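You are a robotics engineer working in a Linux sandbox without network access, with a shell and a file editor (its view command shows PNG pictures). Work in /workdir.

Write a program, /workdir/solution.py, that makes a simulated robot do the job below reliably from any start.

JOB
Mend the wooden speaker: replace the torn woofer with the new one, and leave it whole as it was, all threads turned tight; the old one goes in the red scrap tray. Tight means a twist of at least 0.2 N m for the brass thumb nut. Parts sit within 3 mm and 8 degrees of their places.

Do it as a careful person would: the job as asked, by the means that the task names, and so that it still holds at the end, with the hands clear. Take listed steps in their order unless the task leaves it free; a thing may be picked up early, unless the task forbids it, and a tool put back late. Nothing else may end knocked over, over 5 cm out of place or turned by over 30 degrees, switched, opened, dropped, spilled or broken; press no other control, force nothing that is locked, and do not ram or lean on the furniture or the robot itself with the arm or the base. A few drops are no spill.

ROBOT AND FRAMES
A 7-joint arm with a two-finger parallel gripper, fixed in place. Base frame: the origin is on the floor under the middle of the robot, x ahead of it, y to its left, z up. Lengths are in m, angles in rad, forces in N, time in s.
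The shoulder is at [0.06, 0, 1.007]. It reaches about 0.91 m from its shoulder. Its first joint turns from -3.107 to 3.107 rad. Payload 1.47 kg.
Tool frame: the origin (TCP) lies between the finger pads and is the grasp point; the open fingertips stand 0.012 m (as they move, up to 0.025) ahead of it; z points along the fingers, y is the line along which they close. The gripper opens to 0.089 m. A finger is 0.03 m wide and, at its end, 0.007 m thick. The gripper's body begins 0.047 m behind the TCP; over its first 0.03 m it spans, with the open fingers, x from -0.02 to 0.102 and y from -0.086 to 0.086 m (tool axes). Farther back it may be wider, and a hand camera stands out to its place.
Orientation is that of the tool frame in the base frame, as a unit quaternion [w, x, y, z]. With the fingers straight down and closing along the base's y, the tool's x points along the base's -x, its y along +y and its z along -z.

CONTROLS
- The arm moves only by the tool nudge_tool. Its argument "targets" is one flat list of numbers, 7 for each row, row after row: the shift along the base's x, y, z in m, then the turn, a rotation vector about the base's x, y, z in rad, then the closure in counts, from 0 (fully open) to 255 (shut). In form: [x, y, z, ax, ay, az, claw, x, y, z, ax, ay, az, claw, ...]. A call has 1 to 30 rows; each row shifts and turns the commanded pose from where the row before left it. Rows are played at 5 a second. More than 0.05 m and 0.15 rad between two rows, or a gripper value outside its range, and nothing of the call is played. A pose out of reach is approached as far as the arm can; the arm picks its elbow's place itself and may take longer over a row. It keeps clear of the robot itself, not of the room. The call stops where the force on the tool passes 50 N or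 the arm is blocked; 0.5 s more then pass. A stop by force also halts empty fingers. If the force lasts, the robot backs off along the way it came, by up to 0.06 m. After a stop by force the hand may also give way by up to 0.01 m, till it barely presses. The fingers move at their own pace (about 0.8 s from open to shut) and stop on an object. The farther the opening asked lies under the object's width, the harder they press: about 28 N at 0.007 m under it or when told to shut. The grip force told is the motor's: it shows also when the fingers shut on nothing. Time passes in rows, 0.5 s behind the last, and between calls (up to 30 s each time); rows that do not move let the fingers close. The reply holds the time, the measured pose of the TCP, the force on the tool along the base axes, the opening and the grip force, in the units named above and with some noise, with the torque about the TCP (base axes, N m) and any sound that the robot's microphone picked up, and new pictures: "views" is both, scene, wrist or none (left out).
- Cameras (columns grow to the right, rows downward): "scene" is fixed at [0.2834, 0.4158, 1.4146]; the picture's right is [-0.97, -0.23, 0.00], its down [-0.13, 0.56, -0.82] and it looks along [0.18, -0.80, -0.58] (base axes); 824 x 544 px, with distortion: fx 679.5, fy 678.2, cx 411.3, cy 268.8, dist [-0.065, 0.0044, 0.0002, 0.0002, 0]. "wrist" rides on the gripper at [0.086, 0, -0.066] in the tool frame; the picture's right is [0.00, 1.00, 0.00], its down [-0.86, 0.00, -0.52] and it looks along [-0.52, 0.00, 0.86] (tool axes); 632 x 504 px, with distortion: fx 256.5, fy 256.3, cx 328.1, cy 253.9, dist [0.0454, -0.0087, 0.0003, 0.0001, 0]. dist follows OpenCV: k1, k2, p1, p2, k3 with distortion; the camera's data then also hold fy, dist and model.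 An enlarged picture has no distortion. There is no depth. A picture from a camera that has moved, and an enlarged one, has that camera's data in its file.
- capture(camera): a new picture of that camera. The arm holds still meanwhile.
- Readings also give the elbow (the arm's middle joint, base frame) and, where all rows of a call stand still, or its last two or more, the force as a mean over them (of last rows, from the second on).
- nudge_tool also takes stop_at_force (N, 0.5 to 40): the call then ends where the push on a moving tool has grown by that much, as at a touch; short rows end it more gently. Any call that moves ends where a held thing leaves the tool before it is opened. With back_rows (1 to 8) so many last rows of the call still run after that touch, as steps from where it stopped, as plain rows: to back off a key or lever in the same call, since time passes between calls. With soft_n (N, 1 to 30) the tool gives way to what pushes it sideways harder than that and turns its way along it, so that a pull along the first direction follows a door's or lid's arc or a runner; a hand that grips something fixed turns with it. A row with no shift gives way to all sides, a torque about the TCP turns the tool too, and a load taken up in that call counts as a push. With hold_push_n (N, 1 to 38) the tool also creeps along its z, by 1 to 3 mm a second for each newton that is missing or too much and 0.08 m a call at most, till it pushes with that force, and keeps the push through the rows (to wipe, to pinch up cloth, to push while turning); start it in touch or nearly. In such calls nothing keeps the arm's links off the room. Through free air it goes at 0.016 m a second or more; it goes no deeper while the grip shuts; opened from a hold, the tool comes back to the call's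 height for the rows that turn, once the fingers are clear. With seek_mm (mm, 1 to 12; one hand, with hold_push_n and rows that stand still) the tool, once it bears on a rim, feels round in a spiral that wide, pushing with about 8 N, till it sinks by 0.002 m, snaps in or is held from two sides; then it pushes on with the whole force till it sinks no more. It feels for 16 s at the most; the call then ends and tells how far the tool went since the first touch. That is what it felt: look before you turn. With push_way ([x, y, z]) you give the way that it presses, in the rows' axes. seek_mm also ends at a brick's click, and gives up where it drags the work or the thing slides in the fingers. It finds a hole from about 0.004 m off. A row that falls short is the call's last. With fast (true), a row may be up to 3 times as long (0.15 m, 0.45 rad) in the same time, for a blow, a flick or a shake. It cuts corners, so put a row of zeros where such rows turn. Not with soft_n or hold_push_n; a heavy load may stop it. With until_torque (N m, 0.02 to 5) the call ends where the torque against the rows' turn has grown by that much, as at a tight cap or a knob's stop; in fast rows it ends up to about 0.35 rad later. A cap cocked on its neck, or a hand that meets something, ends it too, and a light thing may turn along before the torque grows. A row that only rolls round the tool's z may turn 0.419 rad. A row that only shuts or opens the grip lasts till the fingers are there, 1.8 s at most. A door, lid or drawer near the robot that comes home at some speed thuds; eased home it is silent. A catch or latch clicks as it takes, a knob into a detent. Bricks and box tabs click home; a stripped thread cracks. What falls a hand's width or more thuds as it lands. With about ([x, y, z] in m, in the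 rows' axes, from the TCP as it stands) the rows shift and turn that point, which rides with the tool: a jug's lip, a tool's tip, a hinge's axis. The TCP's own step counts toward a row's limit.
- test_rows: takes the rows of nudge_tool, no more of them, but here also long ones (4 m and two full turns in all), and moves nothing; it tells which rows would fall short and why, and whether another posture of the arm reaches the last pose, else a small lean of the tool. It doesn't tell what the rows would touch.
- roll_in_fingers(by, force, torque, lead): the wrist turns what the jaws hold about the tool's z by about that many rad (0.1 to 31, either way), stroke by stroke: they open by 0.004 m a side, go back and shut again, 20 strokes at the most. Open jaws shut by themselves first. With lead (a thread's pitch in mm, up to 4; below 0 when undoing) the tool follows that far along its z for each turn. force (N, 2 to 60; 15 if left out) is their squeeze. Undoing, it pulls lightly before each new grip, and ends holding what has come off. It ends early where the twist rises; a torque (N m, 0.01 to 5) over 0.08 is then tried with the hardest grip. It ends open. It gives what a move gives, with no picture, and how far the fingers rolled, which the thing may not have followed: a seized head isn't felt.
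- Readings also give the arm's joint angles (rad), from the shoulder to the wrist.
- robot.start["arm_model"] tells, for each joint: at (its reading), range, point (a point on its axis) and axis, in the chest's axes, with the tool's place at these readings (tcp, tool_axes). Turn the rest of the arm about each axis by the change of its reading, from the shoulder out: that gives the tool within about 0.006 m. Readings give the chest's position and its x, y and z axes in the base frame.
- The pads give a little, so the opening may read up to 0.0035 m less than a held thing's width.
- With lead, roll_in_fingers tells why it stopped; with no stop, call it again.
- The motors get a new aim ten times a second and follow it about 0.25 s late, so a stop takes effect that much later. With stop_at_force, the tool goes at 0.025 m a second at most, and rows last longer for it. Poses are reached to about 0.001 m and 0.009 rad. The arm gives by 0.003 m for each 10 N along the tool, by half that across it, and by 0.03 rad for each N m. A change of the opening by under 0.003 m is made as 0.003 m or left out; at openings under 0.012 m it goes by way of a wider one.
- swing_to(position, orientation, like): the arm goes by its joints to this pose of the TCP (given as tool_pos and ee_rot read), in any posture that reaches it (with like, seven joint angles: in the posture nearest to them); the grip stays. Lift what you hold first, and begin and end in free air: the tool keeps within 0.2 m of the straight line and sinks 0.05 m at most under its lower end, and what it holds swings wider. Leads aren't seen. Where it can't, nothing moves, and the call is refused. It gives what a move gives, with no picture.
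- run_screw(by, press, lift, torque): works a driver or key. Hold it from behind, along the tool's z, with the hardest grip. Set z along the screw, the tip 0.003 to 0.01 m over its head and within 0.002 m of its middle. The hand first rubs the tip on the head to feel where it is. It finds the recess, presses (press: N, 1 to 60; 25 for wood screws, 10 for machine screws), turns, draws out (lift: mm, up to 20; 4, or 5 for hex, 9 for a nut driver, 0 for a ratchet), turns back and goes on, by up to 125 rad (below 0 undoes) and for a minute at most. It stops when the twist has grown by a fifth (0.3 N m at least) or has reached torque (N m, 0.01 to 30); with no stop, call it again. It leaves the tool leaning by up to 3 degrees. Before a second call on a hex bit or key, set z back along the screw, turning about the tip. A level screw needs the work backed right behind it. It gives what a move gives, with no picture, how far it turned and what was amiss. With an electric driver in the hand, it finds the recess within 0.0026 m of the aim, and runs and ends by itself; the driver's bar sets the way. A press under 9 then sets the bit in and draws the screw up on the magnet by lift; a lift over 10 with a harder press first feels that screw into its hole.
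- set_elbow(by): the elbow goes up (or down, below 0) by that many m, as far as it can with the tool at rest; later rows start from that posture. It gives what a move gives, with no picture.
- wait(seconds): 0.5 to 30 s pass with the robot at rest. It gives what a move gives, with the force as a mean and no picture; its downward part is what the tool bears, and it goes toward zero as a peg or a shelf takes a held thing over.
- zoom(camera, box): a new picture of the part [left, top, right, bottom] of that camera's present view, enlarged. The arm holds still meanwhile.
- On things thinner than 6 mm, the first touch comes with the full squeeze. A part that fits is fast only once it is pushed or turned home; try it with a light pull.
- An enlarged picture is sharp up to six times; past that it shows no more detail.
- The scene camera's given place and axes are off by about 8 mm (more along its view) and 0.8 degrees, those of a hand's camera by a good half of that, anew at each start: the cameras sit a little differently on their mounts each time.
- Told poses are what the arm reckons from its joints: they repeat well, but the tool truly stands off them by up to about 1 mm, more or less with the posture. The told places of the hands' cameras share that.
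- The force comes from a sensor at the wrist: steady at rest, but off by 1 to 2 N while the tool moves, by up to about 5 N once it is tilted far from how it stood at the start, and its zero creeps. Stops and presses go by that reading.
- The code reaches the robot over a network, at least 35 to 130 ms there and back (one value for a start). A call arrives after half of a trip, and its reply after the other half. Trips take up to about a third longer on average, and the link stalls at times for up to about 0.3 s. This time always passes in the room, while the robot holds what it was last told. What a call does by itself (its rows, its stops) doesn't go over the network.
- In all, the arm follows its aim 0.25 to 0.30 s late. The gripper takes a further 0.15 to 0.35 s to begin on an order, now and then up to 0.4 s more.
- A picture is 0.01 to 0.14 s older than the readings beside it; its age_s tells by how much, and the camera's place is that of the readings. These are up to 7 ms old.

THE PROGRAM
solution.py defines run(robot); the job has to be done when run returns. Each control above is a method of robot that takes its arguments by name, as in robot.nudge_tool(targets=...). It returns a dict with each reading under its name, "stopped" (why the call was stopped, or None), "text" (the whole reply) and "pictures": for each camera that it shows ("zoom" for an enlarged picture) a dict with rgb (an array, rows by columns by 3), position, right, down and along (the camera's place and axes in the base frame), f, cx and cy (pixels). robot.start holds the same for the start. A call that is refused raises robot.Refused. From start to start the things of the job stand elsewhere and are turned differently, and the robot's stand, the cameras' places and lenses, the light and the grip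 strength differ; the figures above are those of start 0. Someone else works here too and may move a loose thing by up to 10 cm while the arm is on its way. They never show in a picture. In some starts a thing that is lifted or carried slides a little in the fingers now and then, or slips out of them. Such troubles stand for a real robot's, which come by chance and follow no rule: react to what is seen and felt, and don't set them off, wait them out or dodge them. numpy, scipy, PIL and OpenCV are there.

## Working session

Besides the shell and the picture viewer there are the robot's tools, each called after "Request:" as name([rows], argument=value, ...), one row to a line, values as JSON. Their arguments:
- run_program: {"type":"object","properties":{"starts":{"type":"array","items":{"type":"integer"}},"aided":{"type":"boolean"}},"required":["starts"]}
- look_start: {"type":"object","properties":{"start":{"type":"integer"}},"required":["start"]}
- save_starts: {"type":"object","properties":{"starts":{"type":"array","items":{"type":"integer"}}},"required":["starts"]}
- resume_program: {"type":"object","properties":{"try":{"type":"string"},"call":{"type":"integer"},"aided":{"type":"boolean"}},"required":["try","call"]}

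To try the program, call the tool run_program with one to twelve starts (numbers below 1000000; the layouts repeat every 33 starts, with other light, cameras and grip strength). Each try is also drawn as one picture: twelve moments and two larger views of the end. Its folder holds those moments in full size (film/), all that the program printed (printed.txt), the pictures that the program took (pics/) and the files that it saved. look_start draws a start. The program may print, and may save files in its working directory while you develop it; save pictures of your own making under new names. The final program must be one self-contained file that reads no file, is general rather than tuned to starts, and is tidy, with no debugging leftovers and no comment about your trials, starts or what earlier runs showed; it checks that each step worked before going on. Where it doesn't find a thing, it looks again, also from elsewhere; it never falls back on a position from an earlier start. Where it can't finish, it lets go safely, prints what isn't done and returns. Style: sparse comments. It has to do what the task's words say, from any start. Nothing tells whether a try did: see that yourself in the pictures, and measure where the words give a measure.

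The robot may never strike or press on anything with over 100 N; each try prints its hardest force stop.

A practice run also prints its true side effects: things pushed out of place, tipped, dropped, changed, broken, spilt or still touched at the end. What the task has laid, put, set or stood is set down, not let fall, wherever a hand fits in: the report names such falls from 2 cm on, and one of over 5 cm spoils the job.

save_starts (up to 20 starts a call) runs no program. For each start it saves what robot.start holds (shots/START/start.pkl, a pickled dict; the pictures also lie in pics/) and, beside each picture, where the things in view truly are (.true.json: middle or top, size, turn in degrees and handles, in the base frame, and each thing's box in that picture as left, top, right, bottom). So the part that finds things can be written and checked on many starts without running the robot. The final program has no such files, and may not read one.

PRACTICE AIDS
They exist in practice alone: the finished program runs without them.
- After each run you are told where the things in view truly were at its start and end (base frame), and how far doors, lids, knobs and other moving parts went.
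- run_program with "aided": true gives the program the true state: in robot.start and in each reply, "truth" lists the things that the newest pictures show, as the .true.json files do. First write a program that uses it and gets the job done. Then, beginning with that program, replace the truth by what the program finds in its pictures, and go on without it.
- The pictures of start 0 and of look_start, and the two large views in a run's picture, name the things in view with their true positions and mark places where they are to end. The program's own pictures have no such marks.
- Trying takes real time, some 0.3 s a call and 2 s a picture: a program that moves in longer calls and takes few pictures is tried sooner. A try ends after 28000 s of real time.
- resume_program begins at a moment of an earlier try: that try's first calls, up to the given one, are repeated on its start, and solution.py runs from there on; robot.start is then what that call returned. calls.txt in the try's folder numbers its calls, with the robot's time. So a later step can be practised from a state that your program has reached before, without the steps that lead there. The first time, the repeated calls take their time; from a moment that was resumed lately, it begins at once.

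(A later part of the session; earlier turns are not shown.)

```bash
cd /workdir && sed -n 400,790p src/g_job.py
```

```text
            arm.move(start, 0.01)
            raise Retry(f"the fingers met something over the {part.name}")
        arm.settle(tool, 0.6 * MM)
        arm.grip(0)
        self.held, self.hold = part, inv(arm.tool) @ part.pose
        log('grasp', part.name, diff(tool, arm.tool), round(tilt_of(tool), 2), brief(arm))  #dbg
        if not self.holding():
            raise Retry(f"the fingers missed the {part.name}")
        if part not in self.fitted:
            centre = (0, 0, part.size[2] / 2) if part.wall else part.grip
            self.hold = frame((0, -apply(self.hold, centre)[1], 0)) @ self.hold

    def lift(self, height):
        arm, part = self.arm, self.held
        freed = arm.rise(min(height, 0.012), 2 * MM) and self.holding()
        log('lift', brief(arm))  #dbg
        if freed and part in self.fitted:
            self.fitted.remove(part)
        if not (freed and (height < 0.014 or arm.rise(height - 0.012, 6 * MM)) and self.holding()):
            raise Retry(f"the {part.name} did not come along")

    def check_hold(self):
        """Measures how the part sits in the fingers; tells by how much that has changed."""
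        arm, part = self.arm, self.held
        if not self.holding():
            raise Retry(f"the {part.name} has slipped out of the fingers")
        old = part.pose = arm.tool @ self.hold
        view = self.look_at(part)
        sizes = (8 * MM, MM, 8 * MM, 0.03, 0.2, 0.1) if part.repeat else (6 * MM, 0.5 * MM, 6 * MM, 0, 0.15, 0)
        T, score = self.eye.track([view], part, old, sizes, arm.tool @ frame((0, 0, 0.015)))
        change = apart(part, old, T)
        log('hold', part.name, diff(old, T), round(score, 2), round(self.eye.score(view, part, old), 2), truth(part, T))  #dbg
        if score < SEEN or not part.repeat and change < 1.5 * MM:
            return 0.0
        self.hold = inv(view.tool) @ T
        return change

    def is_fast(self):
        """Tries the gripped part with a light pull."""
        arm, bottom = self.arm, self.arm.tool
        arm.rise(4 * MM + 4 * GIVE, MM, stop_at_force=4)
        fast = self.holding() and arm.height < bottom[2, 3] + 3 * MM
        log('pull', fast, diff(bottom, arm.tool), brief(arm))  #dbg
        if fast:
            arm.move(bottom)
        return fast

    def let_go(self):
        arm, part = self.arm, self.held
        if part not in self.fitted:
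            T = arm.tool @ self.hold
            part.pose = level(*T[:2, 3], TABLE, yaw_of(T))
        arm.grip(self.opening)
        self.held = None
        arm.rise(0.03, 0.01)

    def set_down(self, goal, grip=None):
        """Sets the held part down by the given grip, or else as it is seen to sit in the fingers."""
        part, over = self.held, raised(goal, 0.04)
        self.go(over @ (inv(self.hold) if grip is None else grip))
        if grip is None:
            if self.check_hold() > 1.5 * MM:
                self.arm.settle(over @ inv(self.hold), MM)
            grip = inv(self.hold)
        short = self.lower(goal @ grip, 3.5)
        if not self.holding() or not -4 * MM < short < 6 * MM:
            raise Retry(f"the {part.name} did not come down where it should")
        self.let_go()
        part.pose = goal

    # ------------------------------------------------------------ parts that have gone astray

    def seek(self, part):
        """Finds a part wherever and however it lies: at its last place, else where pictures have changed."""
        bench, last = self.bench, apply(part.pose, part.middle())
        span = 0.04 if part.wall else 0.13
        found = [self.examine(part, last, span)]
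        if found[0][1] < FOUND:
            chances = bench.chances(part, [(view, poses, self.revisit(view))
                                           for view, poses in self.memories[:5] + self.memories[5:][-2:]])
            merit = chances / (0.25 + np.linalg.norm((bench.grid - last)[..., :2], axis=2))
            keepmap(chances)  #dbg
            bonus = 0.2 * ndimage.maximum_filter(chances, 5) - 0.03
            for _ in range(16):
                rated = [(T, score + bonus[bench.cells(apply(T, part.middle()))]) for T, score in found if score]
                if best_of(rated)[1] > FOUND:
                    break
                place = bench.grid.reshape(-1, 3)[np.argmax(merit)]
                log('   try', place * 100, round(chances.ravel()[np.argmax(merit)], 2))  #dbg
                merit[abs(bench.grid - place).max(2) < 0.85 * span] = 0
                found.append(self.examine(part, place, span))
            found = rated
        T, score = best_of(found)
        log('sought', round(score, 2))  #dbg
        if score < FOUND - 0.05:
            raise Unfinished(f"the {part.name} was not found")
        axis = T[:3, 2]
        unspun = level(*T[:3, 3], np.arctan2(axis[1], axis[0])) @ frame(turn=(0, np.arccos(min(axis[2], 1)), 0))
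        part.pose = unspun if part.wall else part.least_turned(T, part.pose)

    def examine(self, part, place, span):
        """The best pose for a part round a place, and its score in a second set of pictures."""
        middles = rests = self.bench.resting_places(part, place, span + 0.01, self.random)
        place = np.array([*place[:2], self.bench.terrain(part)[self.bench.cells(place)] + part.middle()[2]])
        for _ in range(2):
            views = self.look_round(place, max(span, 0.04) + part.size[0])
            T, score = self.eye.scan(views, part, middles, self.random)
            log('examine', part.name, np.array(place) * 100, pp(T), T is not None and round(T[2, 2], 2), round(score, 2), truth(part, T))  #dbg
            if score < 0.2:
                return None, 0.0
            place, span = apply(T, part.middle()), 0.004 + 0.15 * part.size[0]
            if self.bench.taken(part, place) or np.linalg.norm(rests - place, axis=1).min() > span:
                return None, 0.0
            middles = place + self.random.uniform(-span, span, (3000, 3))
        score += 0.07 * (gap(T, self.seat(part)) < 3 * MM and T[2, 2] > 0.97)
        return T, score - 0.08 * sum(np.linalg.norm(place - decoy) < 0.012 for decoy in self.decoys)

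    def over_seat(self, part):
        """Counts a part as fitted if it has stayed on its seat or come back onto it."""
        off = inv(self.seat(part)) @ part.least_turned(part.pose, self.seat(part))
        if part.wall and off[2, 2] > 0.97 and np.linalg.norm(off[:2, 3]) < 3 * MM:
            off = frame((0, 0, max(off[2, 3], 0)))
        play = min(3 * MM + 0.1 * part.mesh, part.size[0] / 3)
        if off[2, 3] < part.mesh and apart(part, off, frame((0, 0, off[2, 3]))) < play:
            self.set_on_cabinet(part, self.seat(part) @ off)
        elif part in self.fitted:
            self.fitted.remove(part)
        return part in self.fitted

    def odd_grip(self, part):
        """The tool pose and width for a part that lies anyhow: clear of things, and fit to stand it up."""
        grips, widths = map(np.array, zip(*part.odd_grips()))
        tools = part.pose @ grips
        usable = workable(tools, 0.04) & (tools[:, 2, 2] < -0.4)
        grips, widths, tools = grips[usable], widths[usable], tools[usable]
        if not len(grips):
            raise Unfinished(f"the {part.name} lies out of reach")
        cost = part.landings(grips)[1].min(0) + tilt_of(tools) + (widths != part.width)
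        cost += 40 * np.linalg.norm(grips[:, :3, 3] - part.middle(), axis=1)
        for width in set(widths):
            cost[widths == width] += 2 * self.bench.clash(tools[widths == width], width + SLACK, part)
        for tried in self.tried:
            cost += 3 * (np.linalg.norm((tools - tried)[:, :3, :3], axis=(1, 2)) < 0.6)
        best = np.argmin(cost)
        log('odd grip', pp(tools[best]), 'landing %.2f w %.4f cost %.1f' % (part.landings(grips[[best]])[1].min(), widths[best], cost[best]), apply(inv(grips[best]), part.middle()) * 1000, self.bench.clash(tools[[best]], widths[best] + SLACK, part))  #dbg
        return tools[best], widths[best]

    def stand_up(self, part):
        """Moves a part to a free spot, turned as far upright as the hand can; tells whether that is enough."""
        arm = self.arm
        tool, width = self.odd_grip(part)
        self.tried.append(tool)
        way = part.pose[:3, 2] if not part.wall else np.array([0, 0, 1.0])
        way = way - tool[:3, 1] * (way @ tool[:3, 1])
        arm.set_claw(width + SLACK)
        self.go(frame(0.035 * way) @ tool)
        arm.settle(frame(0.035 * way) @ tool, 0.8 * MM)
        self.decoys.append(apply(part.pose, part.middle()))
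        self.close_on(part, tool, width)
        if not arm.rise(0.03, 3 * MM, stop_at_force=9):
            self.let_go()
            raise Retry(f"the {part.name} is caught")
        self.tried, self.decoys = [], []
        return self.lay_aside(part)

    def stands_free(self, part):
        bench = self.bench
        grip, pose, _ = self.choose_grip(part, [self.seat(part)], part.mesh + 0.02)
        return (grip is not None and not bench.reserved(part, 0.04)[bench.cells(pose[:3, 3])]
                and not bench.clash(np.array([pose @ grip]), part.opening + 0.01, part)[0])

    def retrieve(self, part, move):
        """Sees to it that a part is on its seat, or else stands free on the bench; if asked, on another spot."""
        for _ in range(6):
            self.seek(part)
            if self.over_seat(part):
                return
            if part.pose[2, 2] > (0.99 if part.wall else 0.999) and part.pose[2, 3] < TABLE + 3 * MM:
                part.pose = level(*part.pose[:2, 3], TABLE, yaw_of(part.pose))
                if not part.wall or not move and self.stands_free(part):
                    return
            guard = self.guard
            if part.wall and footprint(guard, guard.pose, part.pose[:3, 3], 0.01) and part.pose[2, 3] < TABLE + 0.03:
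                self.fetch(guard)
                self.lay_aside(guard)
            elif self.stand_up(part):
                return
        raise Retry(f"the {part.name} does not stay upright")

    # ------------------------------------------------------------ threads

    def spin(self, nut, way, turns, **options):
        """Turns the gripped nut stroke by stroke, following its thread; way 1 undoes."""
        arm, angle = self.arm, 2 * np.pi * turns
        floor = self.seat(nut)[2, 3] + nut.grip[2] - MM
        while angle > ROLL_STEP:
            if ROLL_STOP + way * arm.joints[6] < min(angle, 2.0):
                arm.set_claw(nut.opening)
                count = int((ROLL_STOP - way * arm.joints[6]) / ROLL_STEP)
                arm.play([np.zeros(6)] * 3 + [(0, 0, 0, 0, 0, -way * ROLL_STEP)] * count)
                arm.grip(0)
            if not self.holding():
                raise Retry("the fingers lost a thumb nut")
            before = arm.joints[6]
            climb = way * ROLL_STEP * PITCH / (2 * np.pi) * (way > 0 or arm.height > floor)
            count = int(min(ROLL_STOP + way * before, angle) / ROLL_STEP)
            arm.play([(0, 0, climb, 0, 0, way * ROLL_STEP)] * count, **options)
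            log('   stroke', count, arm.tool[:3, 3] * 1000, brief(arm))  #dbg
            turned = way * (before - arm.joints[6])
            if arm.stopped or turned < 0.1:
                return
            angle -= turned

    def unscrew(self, nut):
        for turns in (THREAD_TURNS + 0.7 - nut.off[2, 3] / PITCH, 1.5, 1.5, 3):
            self.spin(nut, 1, turns)
            if not self.is_fast():
                return
        raise Retry("a thumb nut does not come off")

    def run_down(self, nut):
        """Starts the nut on its thread and leaves it a turn short of the ring."""
        arm = self.arm
        axis = self.seat(nut)[:3, 3]
        if np.linalg.norm(arm.tool[:2, 3] - axis[:2]) > 1.3 * MM or tilt_of(arm.tool) > 0.03:
            arm.grip(nut.opening)
            arm.settle(hand(axis + (0, 0, THREAD_TURNS * PITCH + nut.grip[2]), heading(arm.tool)))
            arm.grip(0)
        self.spin(nut, -1, THREAD_TURNS - 1, until_torque=0.15)
        if not self.is_fast():
            raise Retry("a thumb nut did not take its thread")

    def tighten(self, nut):
        arm = self.arm
        if nut not in self.fitted or nut.off[2, 3] > 3 * MM:
            self.put_on(nut)
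        self.grasp(nut, self.seat_grip(nut))
        for _ in range(3):
            arm.read(arm.robot.roll_in_fingers(by=12, lead=PITCH / MM, force=30, torque=TWIST))
            log('tighten', arm.tool[:3, 3] * 1000, brief(arm))  #dbg
            if "torque asked" in arm.stopped:
                self.let_go()
                return self.inspect(nut)
            arm.settle(hand(self.seat(nut)[:3, 3] + nut.grip, heading(arm.tool)))
            arm.grip(0)
            if not self.is_fast():
                break
        raise Retry("a thumb nut does not come tight")

    # ------------------------------------------------------------ taking apart

    def pull_out(self, part, grip):
        self.grasp(part, grip)
        if part in self.nuts:
            self.unscrew(part)
        self.lift(max(0.005, (self.seat(part) @ grip)[2, 3] + part.mesh + 0.01 - self.arm.height)
                  if part in self.fitted else 0.02)

    def take_off(self, part):
        if part not in self.fitted:
            return self.locate(part)
        self.locate(self.cabinet, heading(part.pose @ self.seat_grip(part)))
        self.pull_out(part, self.seat_grip(part))
        self.lay_aside(part)

    def scrap(self, part):
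        tray = self.tray
        self.locate(tray)
        goals = [T @ level(-0.0165, 0, TRAY_FLOOR) for T in tray.alike(tray.pose)]
        self.locate(self.cabinet if part in self.fitted else part)
        grip, pose, goal = self.choose_grip(part, goals, 0.04)
        if grip is None:
            raise Unfinished("the scrap tray is out of reach")
        part.pose = pose
        self.pull_out(part, grip)
        self.set_down(goal)
        self.locate(part)
        self.locate(tray)
        if not footprint(tray, tray.pose, part.pose[:3, 3], -0.03):
            raise Retry(f"the {part.name} is not in the tray")

    # ------------------------------------------------------------ putting together

    def fetch(self, part):
        """Takes a part in a grip that suits its place; one that is too far for that is brought nearer first."""
        for _ in range(3):
            grip, pose, _ = self.choose_grip(part, [self.seat(part)], part.mesh + 0.02)
            self.locate(part, None if grip is None else heading(pose @ grip))
            grip, pose, _ = self.choose_grip(part, [self.seat(part)], part.mesh + 0.02)
            suits = grip is not None and tilt_of(grip) < tilt_of(self.seat_grip(part)) + 0.06
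            if not suits:
                other, other_pose, _ = self.choose_grip(part)
                if other is not None and self.free_spot(part, other, other_pose @ other) is not None:
                    grip, pose = other, other_pose
                else:
                    suits = True
            if grip is None:
                break
            part.pose = pose
            self.grasp(part, grip)
            self.lift(0.02)
            if suits:
                return
            self.lay_aside(part)
        raise Unfinished(f"the {part.name} is out of reach")

    def hover(self, part, seat):
        """Holds the part just over its posts, studs or sockets, as it truly sits in the fingers."""
        for _ in range(3):
            self.arm.settle(raised(seat, part.mesh + 0.008) @ inv(self.hold), 0.8 * MM)
            if self.check_hold() < 1.5 * MM:
                break
        self.arm.settle(raised(seat, part.mesh + 0.003) @ inv(self.hold))

    def press(self, part, home):
        """Pushes a part home; tells whether it got there."""
        if not part.snaps:
            return -3 * MM < self.lower(home, part.push) < 2 * MM
        self.arm.heard = ""
        for force in (part.push, part.push + 8):
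            self.lower(home, force)
            if "snap" in self.arm.heard:
                return True
        return self.arm.height < home[2, 3] + MM and self.is_fast()

    def insert(self, part):
        arm = self.arm
        stop = THREAD_TURNS * PITCH * (part in self.nuts)
        self.go(raised(self.seat(part), part.mesh + 0.01) @ inv(self.hold))
        for shift in [(0, 0, 0)] * 2 + list(circle(0, 0, 0, 1.3 * MM, 5)[:, :3]):
            seat = self.seat(part) @ frame(shift)
            self.hover(part, seat)
            home = raised(seat, stop) @ inv(self.hold)
            short = self.lower(home, 4)
            seated = short < part.mesh - 3 * MM and self.press(part, home) if part.push else abs(short) < 2.5 * MM
            if not self.holding():
                raise Retry(f"the {part.name} has slipped out of the fingers")
            if seated:
                return
            arm.rise(home[2, 3] - stop + part.mesh + 0.008 - arm.height, 3 * MM)
        raise Retry(f"the {part.name} does not go into its place")

    def sits(self, part, views):
        seat = self.seat(part)
        sizes = (3 * MM, 3 * MM, 8 * MM, 0.08, 0.08, 0.05) if part.repeat else (1.5 * MM, 1.5 * MM, 0.012, 0, 0, 0)
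        T, _ = self.eye.track(views, part, seat, sizes)
        log('inspect', part.name, diff(seat, T), round(self.eye.rating(views, part, T), 2), round(apart(part, seat, T) * 1000, 1), truth(part, T))  #dbg
        return self.eye.rating(views, part, T) > FOUND and apart(part, seat, T) < 2.6 * MM

    def inspect(self, part):
        """Looks whether a part that was just let go of is in its seat; in doubt, from more sides."""
        self.set_on_cabinet(part, self.seat(part))
        if not self.sits(part, [self.look_at(part)]):
            self.locate(self.cabinet)
            if not self.sits(part, self.look_round(part.pose[:3, 3], part.size[0])):
                raise Retry(f"the {part.name} does not sit right")

    def put_on(self, part):
        self.locate(self.cabinet)
        if part in self.fitted:
            self.pull_out(part, self.seat_grip(part))
        else:
            self.fetch(part)
        self.insert(part)
        self.set_on_cabinet(part, self.seat(part))
        if part in self.nuts:
            self.run_down(part)
        self.let_go()
        self.inspect(part)


def run(robot):
    job = Job(robot)
    steps = job.steps()
    try:
        while steps:
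            job.attempt(*steps[0])
            steps.pop(0)
    except (Unfinished, robot.Refused) as trouble:
        print(f"Stopped: {trouble}. Not done:",
              ", ".join(f"{step.__name__.replace('_', ' ')} the {part.name}" for step, part in steps))
    job.withdraw()
```

```bash
cd /workdir && cat src/d_arm.py src/z_dev.py; cat t33.py t34.py
```

```text
# ---------------------------------------------------------------- the arm

FULL_OPENING = 0.089
REACH = 0.642
ROLL_LIMIT = 2.7
SWEEP_LIMIT = 1.93          # beyond this bearing the folded arm meets the robot's own body


def wrist_of(T):
    return T[..., :3, 3] - 0.247 * T[..., :3, 2]


def stretch(T):
    """How far the arm has to stretch from the shoulder for this tool pose."""
    wrist = wrist_of(T) - SHOULDER
    along = (wrist * T[..., :3, 2]).sum(-1)
    return np.hypot(along, np.sqrt(np.maximum((wrist ** 2).sum(-1) - along ** 2, 0)) - 0.076)


def within_reach(T):
    while stretch(T) > REACH + 0.003 and radius(T[:3, 3]) > 0.3:
        T = moved_to(T, polar(radius(T[:3, 3]) - 0.002, bearing(T[:3, 3]), T[2, 3]))
    return T


def heading(T):
    return np.arctan2(T[..., 0, 1], -T[..., 1, 1])


def roll_of(T):
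    """About the angle of the arm's last joint."""
    return wrap(bearing(T[..., :3, 3]) - heading(T))


def workable(T, lift):
    """Whether the hand can stand at T and go straight up from there."""
    lean, roll, wrist = np.hypot(T[..., 0, 2], T[..., 1, 2]), abs(roll_of(T)), wrist_of(T)
    # Unless the hand leans sideways, the wrist's joint hangs under it.
    joint = wrist[..., 2] - 0.076 * lean * (abs(roll - 1.6) > 0.45)
    return ((np.maximum(stretch(T), stretch(raised(T, lift))) < REACH) & (roll < ROLL_LIMIT)
            & (radius(T[..., :3, 3]) > 0.3 + 0.25 * lean) & (joint > TABLE + 0.105)
            & (abs(bearing(wrist)) < SWEEP_LIMIT + np.interp(radius(wrist), (0.33, 0.55), (0, 0.35))))


def erect(T):
    """A steeply leaning hand stands up before it travels."""
    return within_reach(hand(T[:3, 3], heading(T))) if tilt_of(T) > 0.85 and radius(T[:3, 3]) < 0.75 else T


def between(A, B, share):
    return moved_to(frame(turn=share * turn_of(B @ inv(A))) @ A, A[:3, 3] + share * (B[:3, 3] - A[:3, 3]))


def straight(A, B, step):
    length, turn = np.linalg.norm(B[:3, 3] - A[:3, 3]), np.linalg.norm(turn_of(B @ inv(A)))
    n = int(max(1, np.ceil(length / step), np.ceil(turn / 0.13)))
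    return [between(A, B, k / n) for k in range(1, n + 1)]


def arc(A, B, last_joint, step):
    """Poses from A to B round the shoulder, with the last joint kept in its range."""
    a, b = (np.array([radius(T[:3, 3]), bearing(T[:3, 3]), T[2, 3], roll_of(T),
                      *turn_of(inv(hand(T[:3, 3], heading(T))) @ T)]) for T in (A, B))
    a[3] = last_joint + wrap(a[3] - last_joint)
    d = b - a
    length = np.linalg.norm([d[0], d[1] * max(a[0], b[0]), d[2]])
    turn = abs(d[1] - d[3]) + np.linalg.norm(d[4:])
    n = int(max(1, np.ceil(length / step), np.ceil(turn / 0.125)))
    steps = [a + d * k / n for k in range(1, n + 1)]
    return [within_reach(hand(polar(*s[:3]), s[1] - s[3]) @ frame(turn=s[4:])) for s in steps]


class Arm:
    def __init__(self, robot):
        self.robot = robot
        self.claw = 0.0
        self.heard = ""
        self.read(robot.start)

    def read(self, reply):
        w, x, y, z = reply["ee_rot"]
        self.tool = frame(reply["tool_pos"], Rotation.from_quat([x, y, z, w]).as_rotvec())
        self.force, self.torque, self.text = np.array(reply["ft_force"]), np.array(reply["torque"]), reply["text"]  #dbg
        self.opening = reply["gripper_width"]
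        self.joints = np.array(reply["joint angles"])
        self.stopped = reply["stopped"] or ""
        self.heard += "".join(line for line in reply["text"].splitlines() if "heard" in line)
        return not self.stopped

    @property
    def height(self):
        return self.tool[2, 3]

    def play(self, rows, **options):
        """Plays rows of shift and turn; False if the arm was stopped."""
        # The robot rounds each row to four places, so what is left over goes into the next.
        rows = np.diff(np.round(np.cumsum([np.zeros(6), *rows], 0), 4), axis=0)
        for first in range(0, len(rows), 30):
            targets = [float(v) for row in rows[first:first + 30] for v in (*row, self.claw)]
            if not self.read(self.robot.nudge_tool(targets=targets, **options)):
                return False
        return True

    def follow(self, poses, step=0.045, **options):
        rows, last = [], self.tool
        for pose in poses:
            for T in straight(last, pose, step):
                rows.append([*(T[:3, 3] - last[:3, 3]), *turn_of(T @ inv(last))])
                last = T
        return self.play(rows, **options)

    def move(self, T, step=0.04, **options):
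        return self.follow([T], step, **options)

    def rise(self, dz, step=0.02, **options):
        return self.move(within_reach(raised(self.tool, dz)), step, **options)

    def is_at(self, T, distance, angle):
        return (np.linalg.norm((T[:3, 3] - self.tool[:3, 3]) * (1, 1, 0.5)) < distance
                and np.linalg.norm(turn_of(T @ inv(self.tool))) < angle)

    def settle(self, T, distance=0.45 * MM):
        for share in (1.0, 0.7, 0.6, 0.5):
            if self.is_at(T, distance, 0.007):
                break
            self.move(between(self.tool, T, share), 0.015, stop_at_force=8)
        log('   settled', share, diff(T, self.tool))  #dbg

    def route(self, T, cruise, step):
        up, over = (within_reach(raised(P, max(0, cruise - P[2, 3]))) for P in (self.tool, T))
        return [up, erect(up), *arc(erect(up), erect(over), self.joints[6], step), over]

    def travel(self, T, cruise, step):
        """Up to the cruising height, across, and gently down to T."""
        way = self.route(T, cruise, step)
        over = way[-1]
        if not self.follow(way):
            return False
        if abs(self.joints[4]) > 0.3:
            self.read(self.robot.set_elbow(by=0.2))
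        if not self.is_at(over, 0.02, 0.1):
            log('   off course', diff(over, self.tool), self.joints)  #dbg
            if not (self.rise(0.05) and self.swing(within_reach(raised(over, 0.05))) and self.move(over)):
                return False
        return over[2, 3] < T[2, 3] + MM or self.move(within_reach(T), 0.02, stop_at_force=7)

    def swing(self, T):
        x, y, z, w = Rotation.from_matrix(T[:3, :3]).as_quat()
        like = [bearing(T[:3, 3]), 0.0, 0.0, 1.6, 0.0, 1.2, roll_of(T)]
        try:
            return self.read(self.robot.swing_to(position=T[:3, 3].tolist(), orientation=[w, x, y, z],
                                                 like=[float(q) for q in like]))
        except self.robot.Refused:
            return False

    def set_claw(self, opening):
        """The opening for the moves to come."""
        self.claw = float(np.clip(255 * (1 - opening / FULL_OPENING), 0, 255))

    def grip(self, opening):
        self.set_claw(opening)
        return self.play([np.zeros(6)])

    def rest(self, seconds=0.5):
        return self.read(self.robot.wait(seconds=seconds))


import pickle, traceback, time
np.set_printoptions(precision=2, suppress=True, linewidth=200)
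DEV = dict(calls=0, t=0.0, truth=None, views=[], n=0)
RESUME = None
STOP = None
DROPS = 0
def log(*a):
    with open('log.txt', 'a') as f: print('%4d %5.0f' % (DEV['calls'], DEV['t']), *a, file=f)
def pp(T):
    return 'none' if T is None else '(%.4f %.4f %.4f y%.1f t%.1f)' % (*T[:3, 3], np.degrees(yaw_of(T)), np.degrees(tilt_of(T)))
def diff(A, B):
    if A is None or B is None: return 'none'
    D = inv(A) @ B
    return '[%.2f %.2f %.2f mm | %.1f %.1f %.1f deg]' % (*D[:3, 3] * 1000, *np.degrees(turn_of(D)))
def brief(arm):
    skip = ('tool_pos','ee_rot','joint angles','elbow','chest','joints allow','t:','ft_force','torque:','gripper_width','finger_force','mean force')
    txt = ' | '.join(l for l in arm.text.split('\n') if not l.startswith(skip))
    txt = txt.replace('the force on the tool changed by as much as was asked; the commanded pose now lies on the row\'s line, as far along as the tool got', 'FORCE')
    return 'w%.4f F%s T%s j7 %.2f %s' % (arm.opening, arm.force, arm.torque, arm.joints[6], txt + (' J%s' % arm.joints if tilt_of(arm.tool) > .85 else ''))
def truth(part, T):
    key = {'new woofer': 'woofer', 'cabinet': 'speaker cabinet', 'scrap tray': 'red scrap tray', 'red cap': 'red terminal cap', 'black cap': 'black terminal cap', 'thumb nut': 'brass thumb nut'}.get(part.name, part.name)
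    L = [x for x in DEV['truth'] or [] if x['name'] == key and 'centre' in x]
    if not L or T is None: return ''
    c = apply(T, (0.0165 if 'woofer' in key else 0, 0, part.size[2] / 2))
    x = min(L, key=lambda x: np.linalg.norm(c - x['centre']))
    return 'true-est %s yaw %.1f tilt %s' % ((x['centre'] - c) * 1000, np.degrees(wrap(np.radians(x['yaw']) - yaw_of(T))), x['tilt'])
def keep(reply, arm, mount):
    P = dict(next(iter(reply['pictures'].values())))
    P['rgb'] = cv2.imencode('.png', np.ascontiguousarray(P['rgb'], np.uint8))[1]
    job = DEV.get('job')
    P.update(tool=arm.tool, opening=arm.opening, mount=mount, call=DEV['calls'], truth=reply.get('truth'),
             held=job.held and job.held.name, hold=job.hold, cabinet=job.cabinet.pose)
    with open('views.pkl', 'ab') as f: pickle.dump(P, f)
def keepmap(chances):
    cv2.imwrite('chances%04d.png' % DEV['calls'], np.uint8(np.clip(chances[::-1] * 255, 0, 255)))
def inject(job, rng):
    plain = Arm.travel
    def travel(arm, T, cruise, pace):
        if not (DEV.get('drop') and job.held): return plain(arm, T, cruise, pace)
        DEV['drop'] = False
        rows, last = [], arm.tool
        for pose, step in [(P, 0.045) for P in arm.route(T, cruise, pace)] + [(T, 0.02)]:
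            for P in straight(last, pose, step):
                rows.append([*(P[:3, 3] - last[:3, 3]), *turn_of(P @ inv(last))]); last = P
        rows = [[0] * 6] * 2 + rows[:27]
        k = int(rng.integers(3, max(4, min(16, len(rows) - 2))))
        wide = 255 * (1 - (job.width + 0.008) / FULL_OPENING)
        arm.read(arm.robot.nudge_tool(targets=[float(v) for i, r in enumerate(rows[:k + 3]) for v in (*r, 255 if i < k else wide)]))
        arm.rest(1); arm.grip(0)
        log('DROP', job.held.name, k, len(rows), arm.tool[:3, 3] * 100)
        return False
    Arm.travel = travel
class Proxy:
    def __init__(s, robot): s.r = robot; s.start = robot.start; s.Refused = robot.Refused
    def __getattr__(s, name):
        def call(**k):
            DEV['calls'] += 1
            r = getattr(s.r, name)(**k)
            if 't' in r: DEV['t'] = r['t']
            if r.get('truth'): DEV['truth'] = r['truth']
            st = r.get('stopped') or ''
            heard = [l for l in r['text'].split('\n') if 'heard' in l]
            if heard or (st and 'as much as was asked' not in st): log('   !', name, st[:150], *heard)
            return r
        return call
def parts_of(job): return [job.cabinet, job.tray, job.torn, job.woofer, job.ring, job.guard, *job.nuts, *job.caps]
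def save_state(job, k):
    P = parts_of(job)
    S = dict(parts=[(p.pose, p.spot) for p in P], fitted=[P.index(p) for p in job.fitted], mount=job.eye.mount, claw=job.arm.claw,
             bench={a: b for a, b in job.bench.__dict__.items() if a not in ('things', 'grid', 'eye', 'cabinet', 'tray')} if job.bench else None, calls=DEV['calls'], start=job.arm.robot.start)
    pickle.dump(S, open('state%02d.pkl' % k, 'wb'))
def load_state(robot, path):
    S = pickle.load(open(path, 'rb'))
    robot.start = S['start']; job = Job(robot); P = parts_of(job)
    for p, (pose, spot) in zip(P, S['parts']): p.pose, p.spot = pose, spot
    job.fitted = [P[i] for i in S['fitted']]; job.eye.mount = S['mount']; job.arm.claw = S['claw']
    job.bench = Bench.__new__(Bench); job.bench.__dict__.update(S['bench']); job.bench.things, job.bench.eye, job.bench.cabinet, job.bench.tray = job.things, job.eye, job.cabinet, job.tray
    job.bench.grid = job.eye.top_view(job.eye.lens, job.eye.lens.rgb, np.array([*SHOULDER[:2], TABLE]), 0.95, CELL)[0]
    DEV['calls'] = S['calls']; job.arm.rest()
    return job
def run(robot):
    robot = Proxy(robot)
    first = 0
    if RESUME: first = RESUME[1]; job = load_state(robot, '/workdir/runs/%s/state%02d.pkl' % RESUME)
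    else: job = Job(robot)
    DEV['job'] = job
    rng = np.random.default_rng(int(robot.start['pictures']['wrist']['rgb'].astype(int).sum())); inject(job, rng)
    steps = [1, 2, 3, 4, 5, 6, 7, 8, 9, 10, 11, 15, 16, 17]; w = np.array([1, 1, 1, 3, 3, 1, 1, 1, 1, 2, 2, 1, 1, 1.0])
    drops = rng.choice(steps, DROPS, replace=False, p=w / w.sum()) if isinstance(DROPS, int) else DROPS
    try:
        for k, (step, *parts) in enumerate(job.steps()):
            if k < first: continue
            if k: save_state(job, k)
            if STOP is not None and k >= STOP: break
            DEV['drop'] = k in drops
            log('== step', k, step.__name__, *[p.name for p in parts])
            (job.attempt(step, *parts) if hasattr(job, 'attempt') else step(*parts))
        log('== end'); print('done')
    except Exception as e:
        log(traceback.format_exc()); print('FAILED', repr(e))
    if hasattr(job, 'withdraw') and STOP is None: job.withdraw()
from dv import *
import time
# odd grips and landings for small parts in every attitude, on a roomy and on a tight bench
for run,k,xy in (('028_start48',3,(.125,.61)),('028_start116',16,(.667,.341)),('028_start116',11,(.667,.341))):
  job=state(run,k)
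  for part in (job.caps[1],job.nuts[1]):
    if part in job.fitted: job.fitted.remove(part)
    old=part.pose
    for name,T in (('up',level(*xy,TABLE)),('side',level(*xy,TABLE+part.size[0],1.)@frame(turn=(0,np.pi/2,0))@frame(-part.middle())),('down',level(*xy,TABLE+part.size[2])@frame(turn=(0,np.pi,0)))):
        part.pose=T; t0=time.time(); tool,w=job.odd_grip(part); t1=time.time()
        job.arm.tool=raised(tool,.03); job.held=part; job.hold=inv(tool)@T; job.width=w
        got=[]; job.set_down=lambda spot,grip: got.append((spot,grip))
        sp=part.spot; stands=job.lay_aside(part); part.spot=sp
        spot,grip=got[0]; grip=inv(job.hold) if grip is None else grip; P=spot@grip@job.hold
        print(run,part.name,name,'pick tilt %.2f w %.3f'%(tilt_of(tool),w),np.round(apply(job.hold,part.middle())*1000,1),'| put lean %.2f askew %.2f fall %.1f'%(tilt_of(grip),np.arccos(min(P[2,2],1)),(apply(P,part.solid[:,:3])[:,2].min()-TABLE)*1000),stands,spot[:2,3],'%.1f %.1f s'%(t1-t0,time.time()-t1))
    part.pose=old
from dv import *
job=state('028_start48',3); part=job.caps[1]; job.fitted.remove(part); xy=(.125,.61)
for yaw in (1.,2.5,-1.):
  part.pose=level(*xy,TABLE+part.size[0],yaw)@frame(turn=(0,np.pi/2,0))@frame(-part.middle())
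  grips,widths=map(np.array,zip(*part.odd_grips())); tools=part.pose@grips
  ok=(tools[:,2,2]<-.4)&(widths==part.width); grips,tools=grips[ok],tools[ok]
  price=part.landings(grips)[1].min(0); cl=job.bench.clash(tools,part.width+SLACK,part); wk=workable(tools,.04)
  tot=price+tilt_of(tools)+2*cl
  for i in np.argsort(price+tilt_of(tools)+.2*cl)[:8]: print(yaw,'price %.2f tilt %.2f clash %.1f work %d roll %.2f'%(price[i],tilt_of(tools[i]),cl[i],wk[i],roll_of(tools[i])),apply(inv(grips[i]),part.middle())*1000)
```

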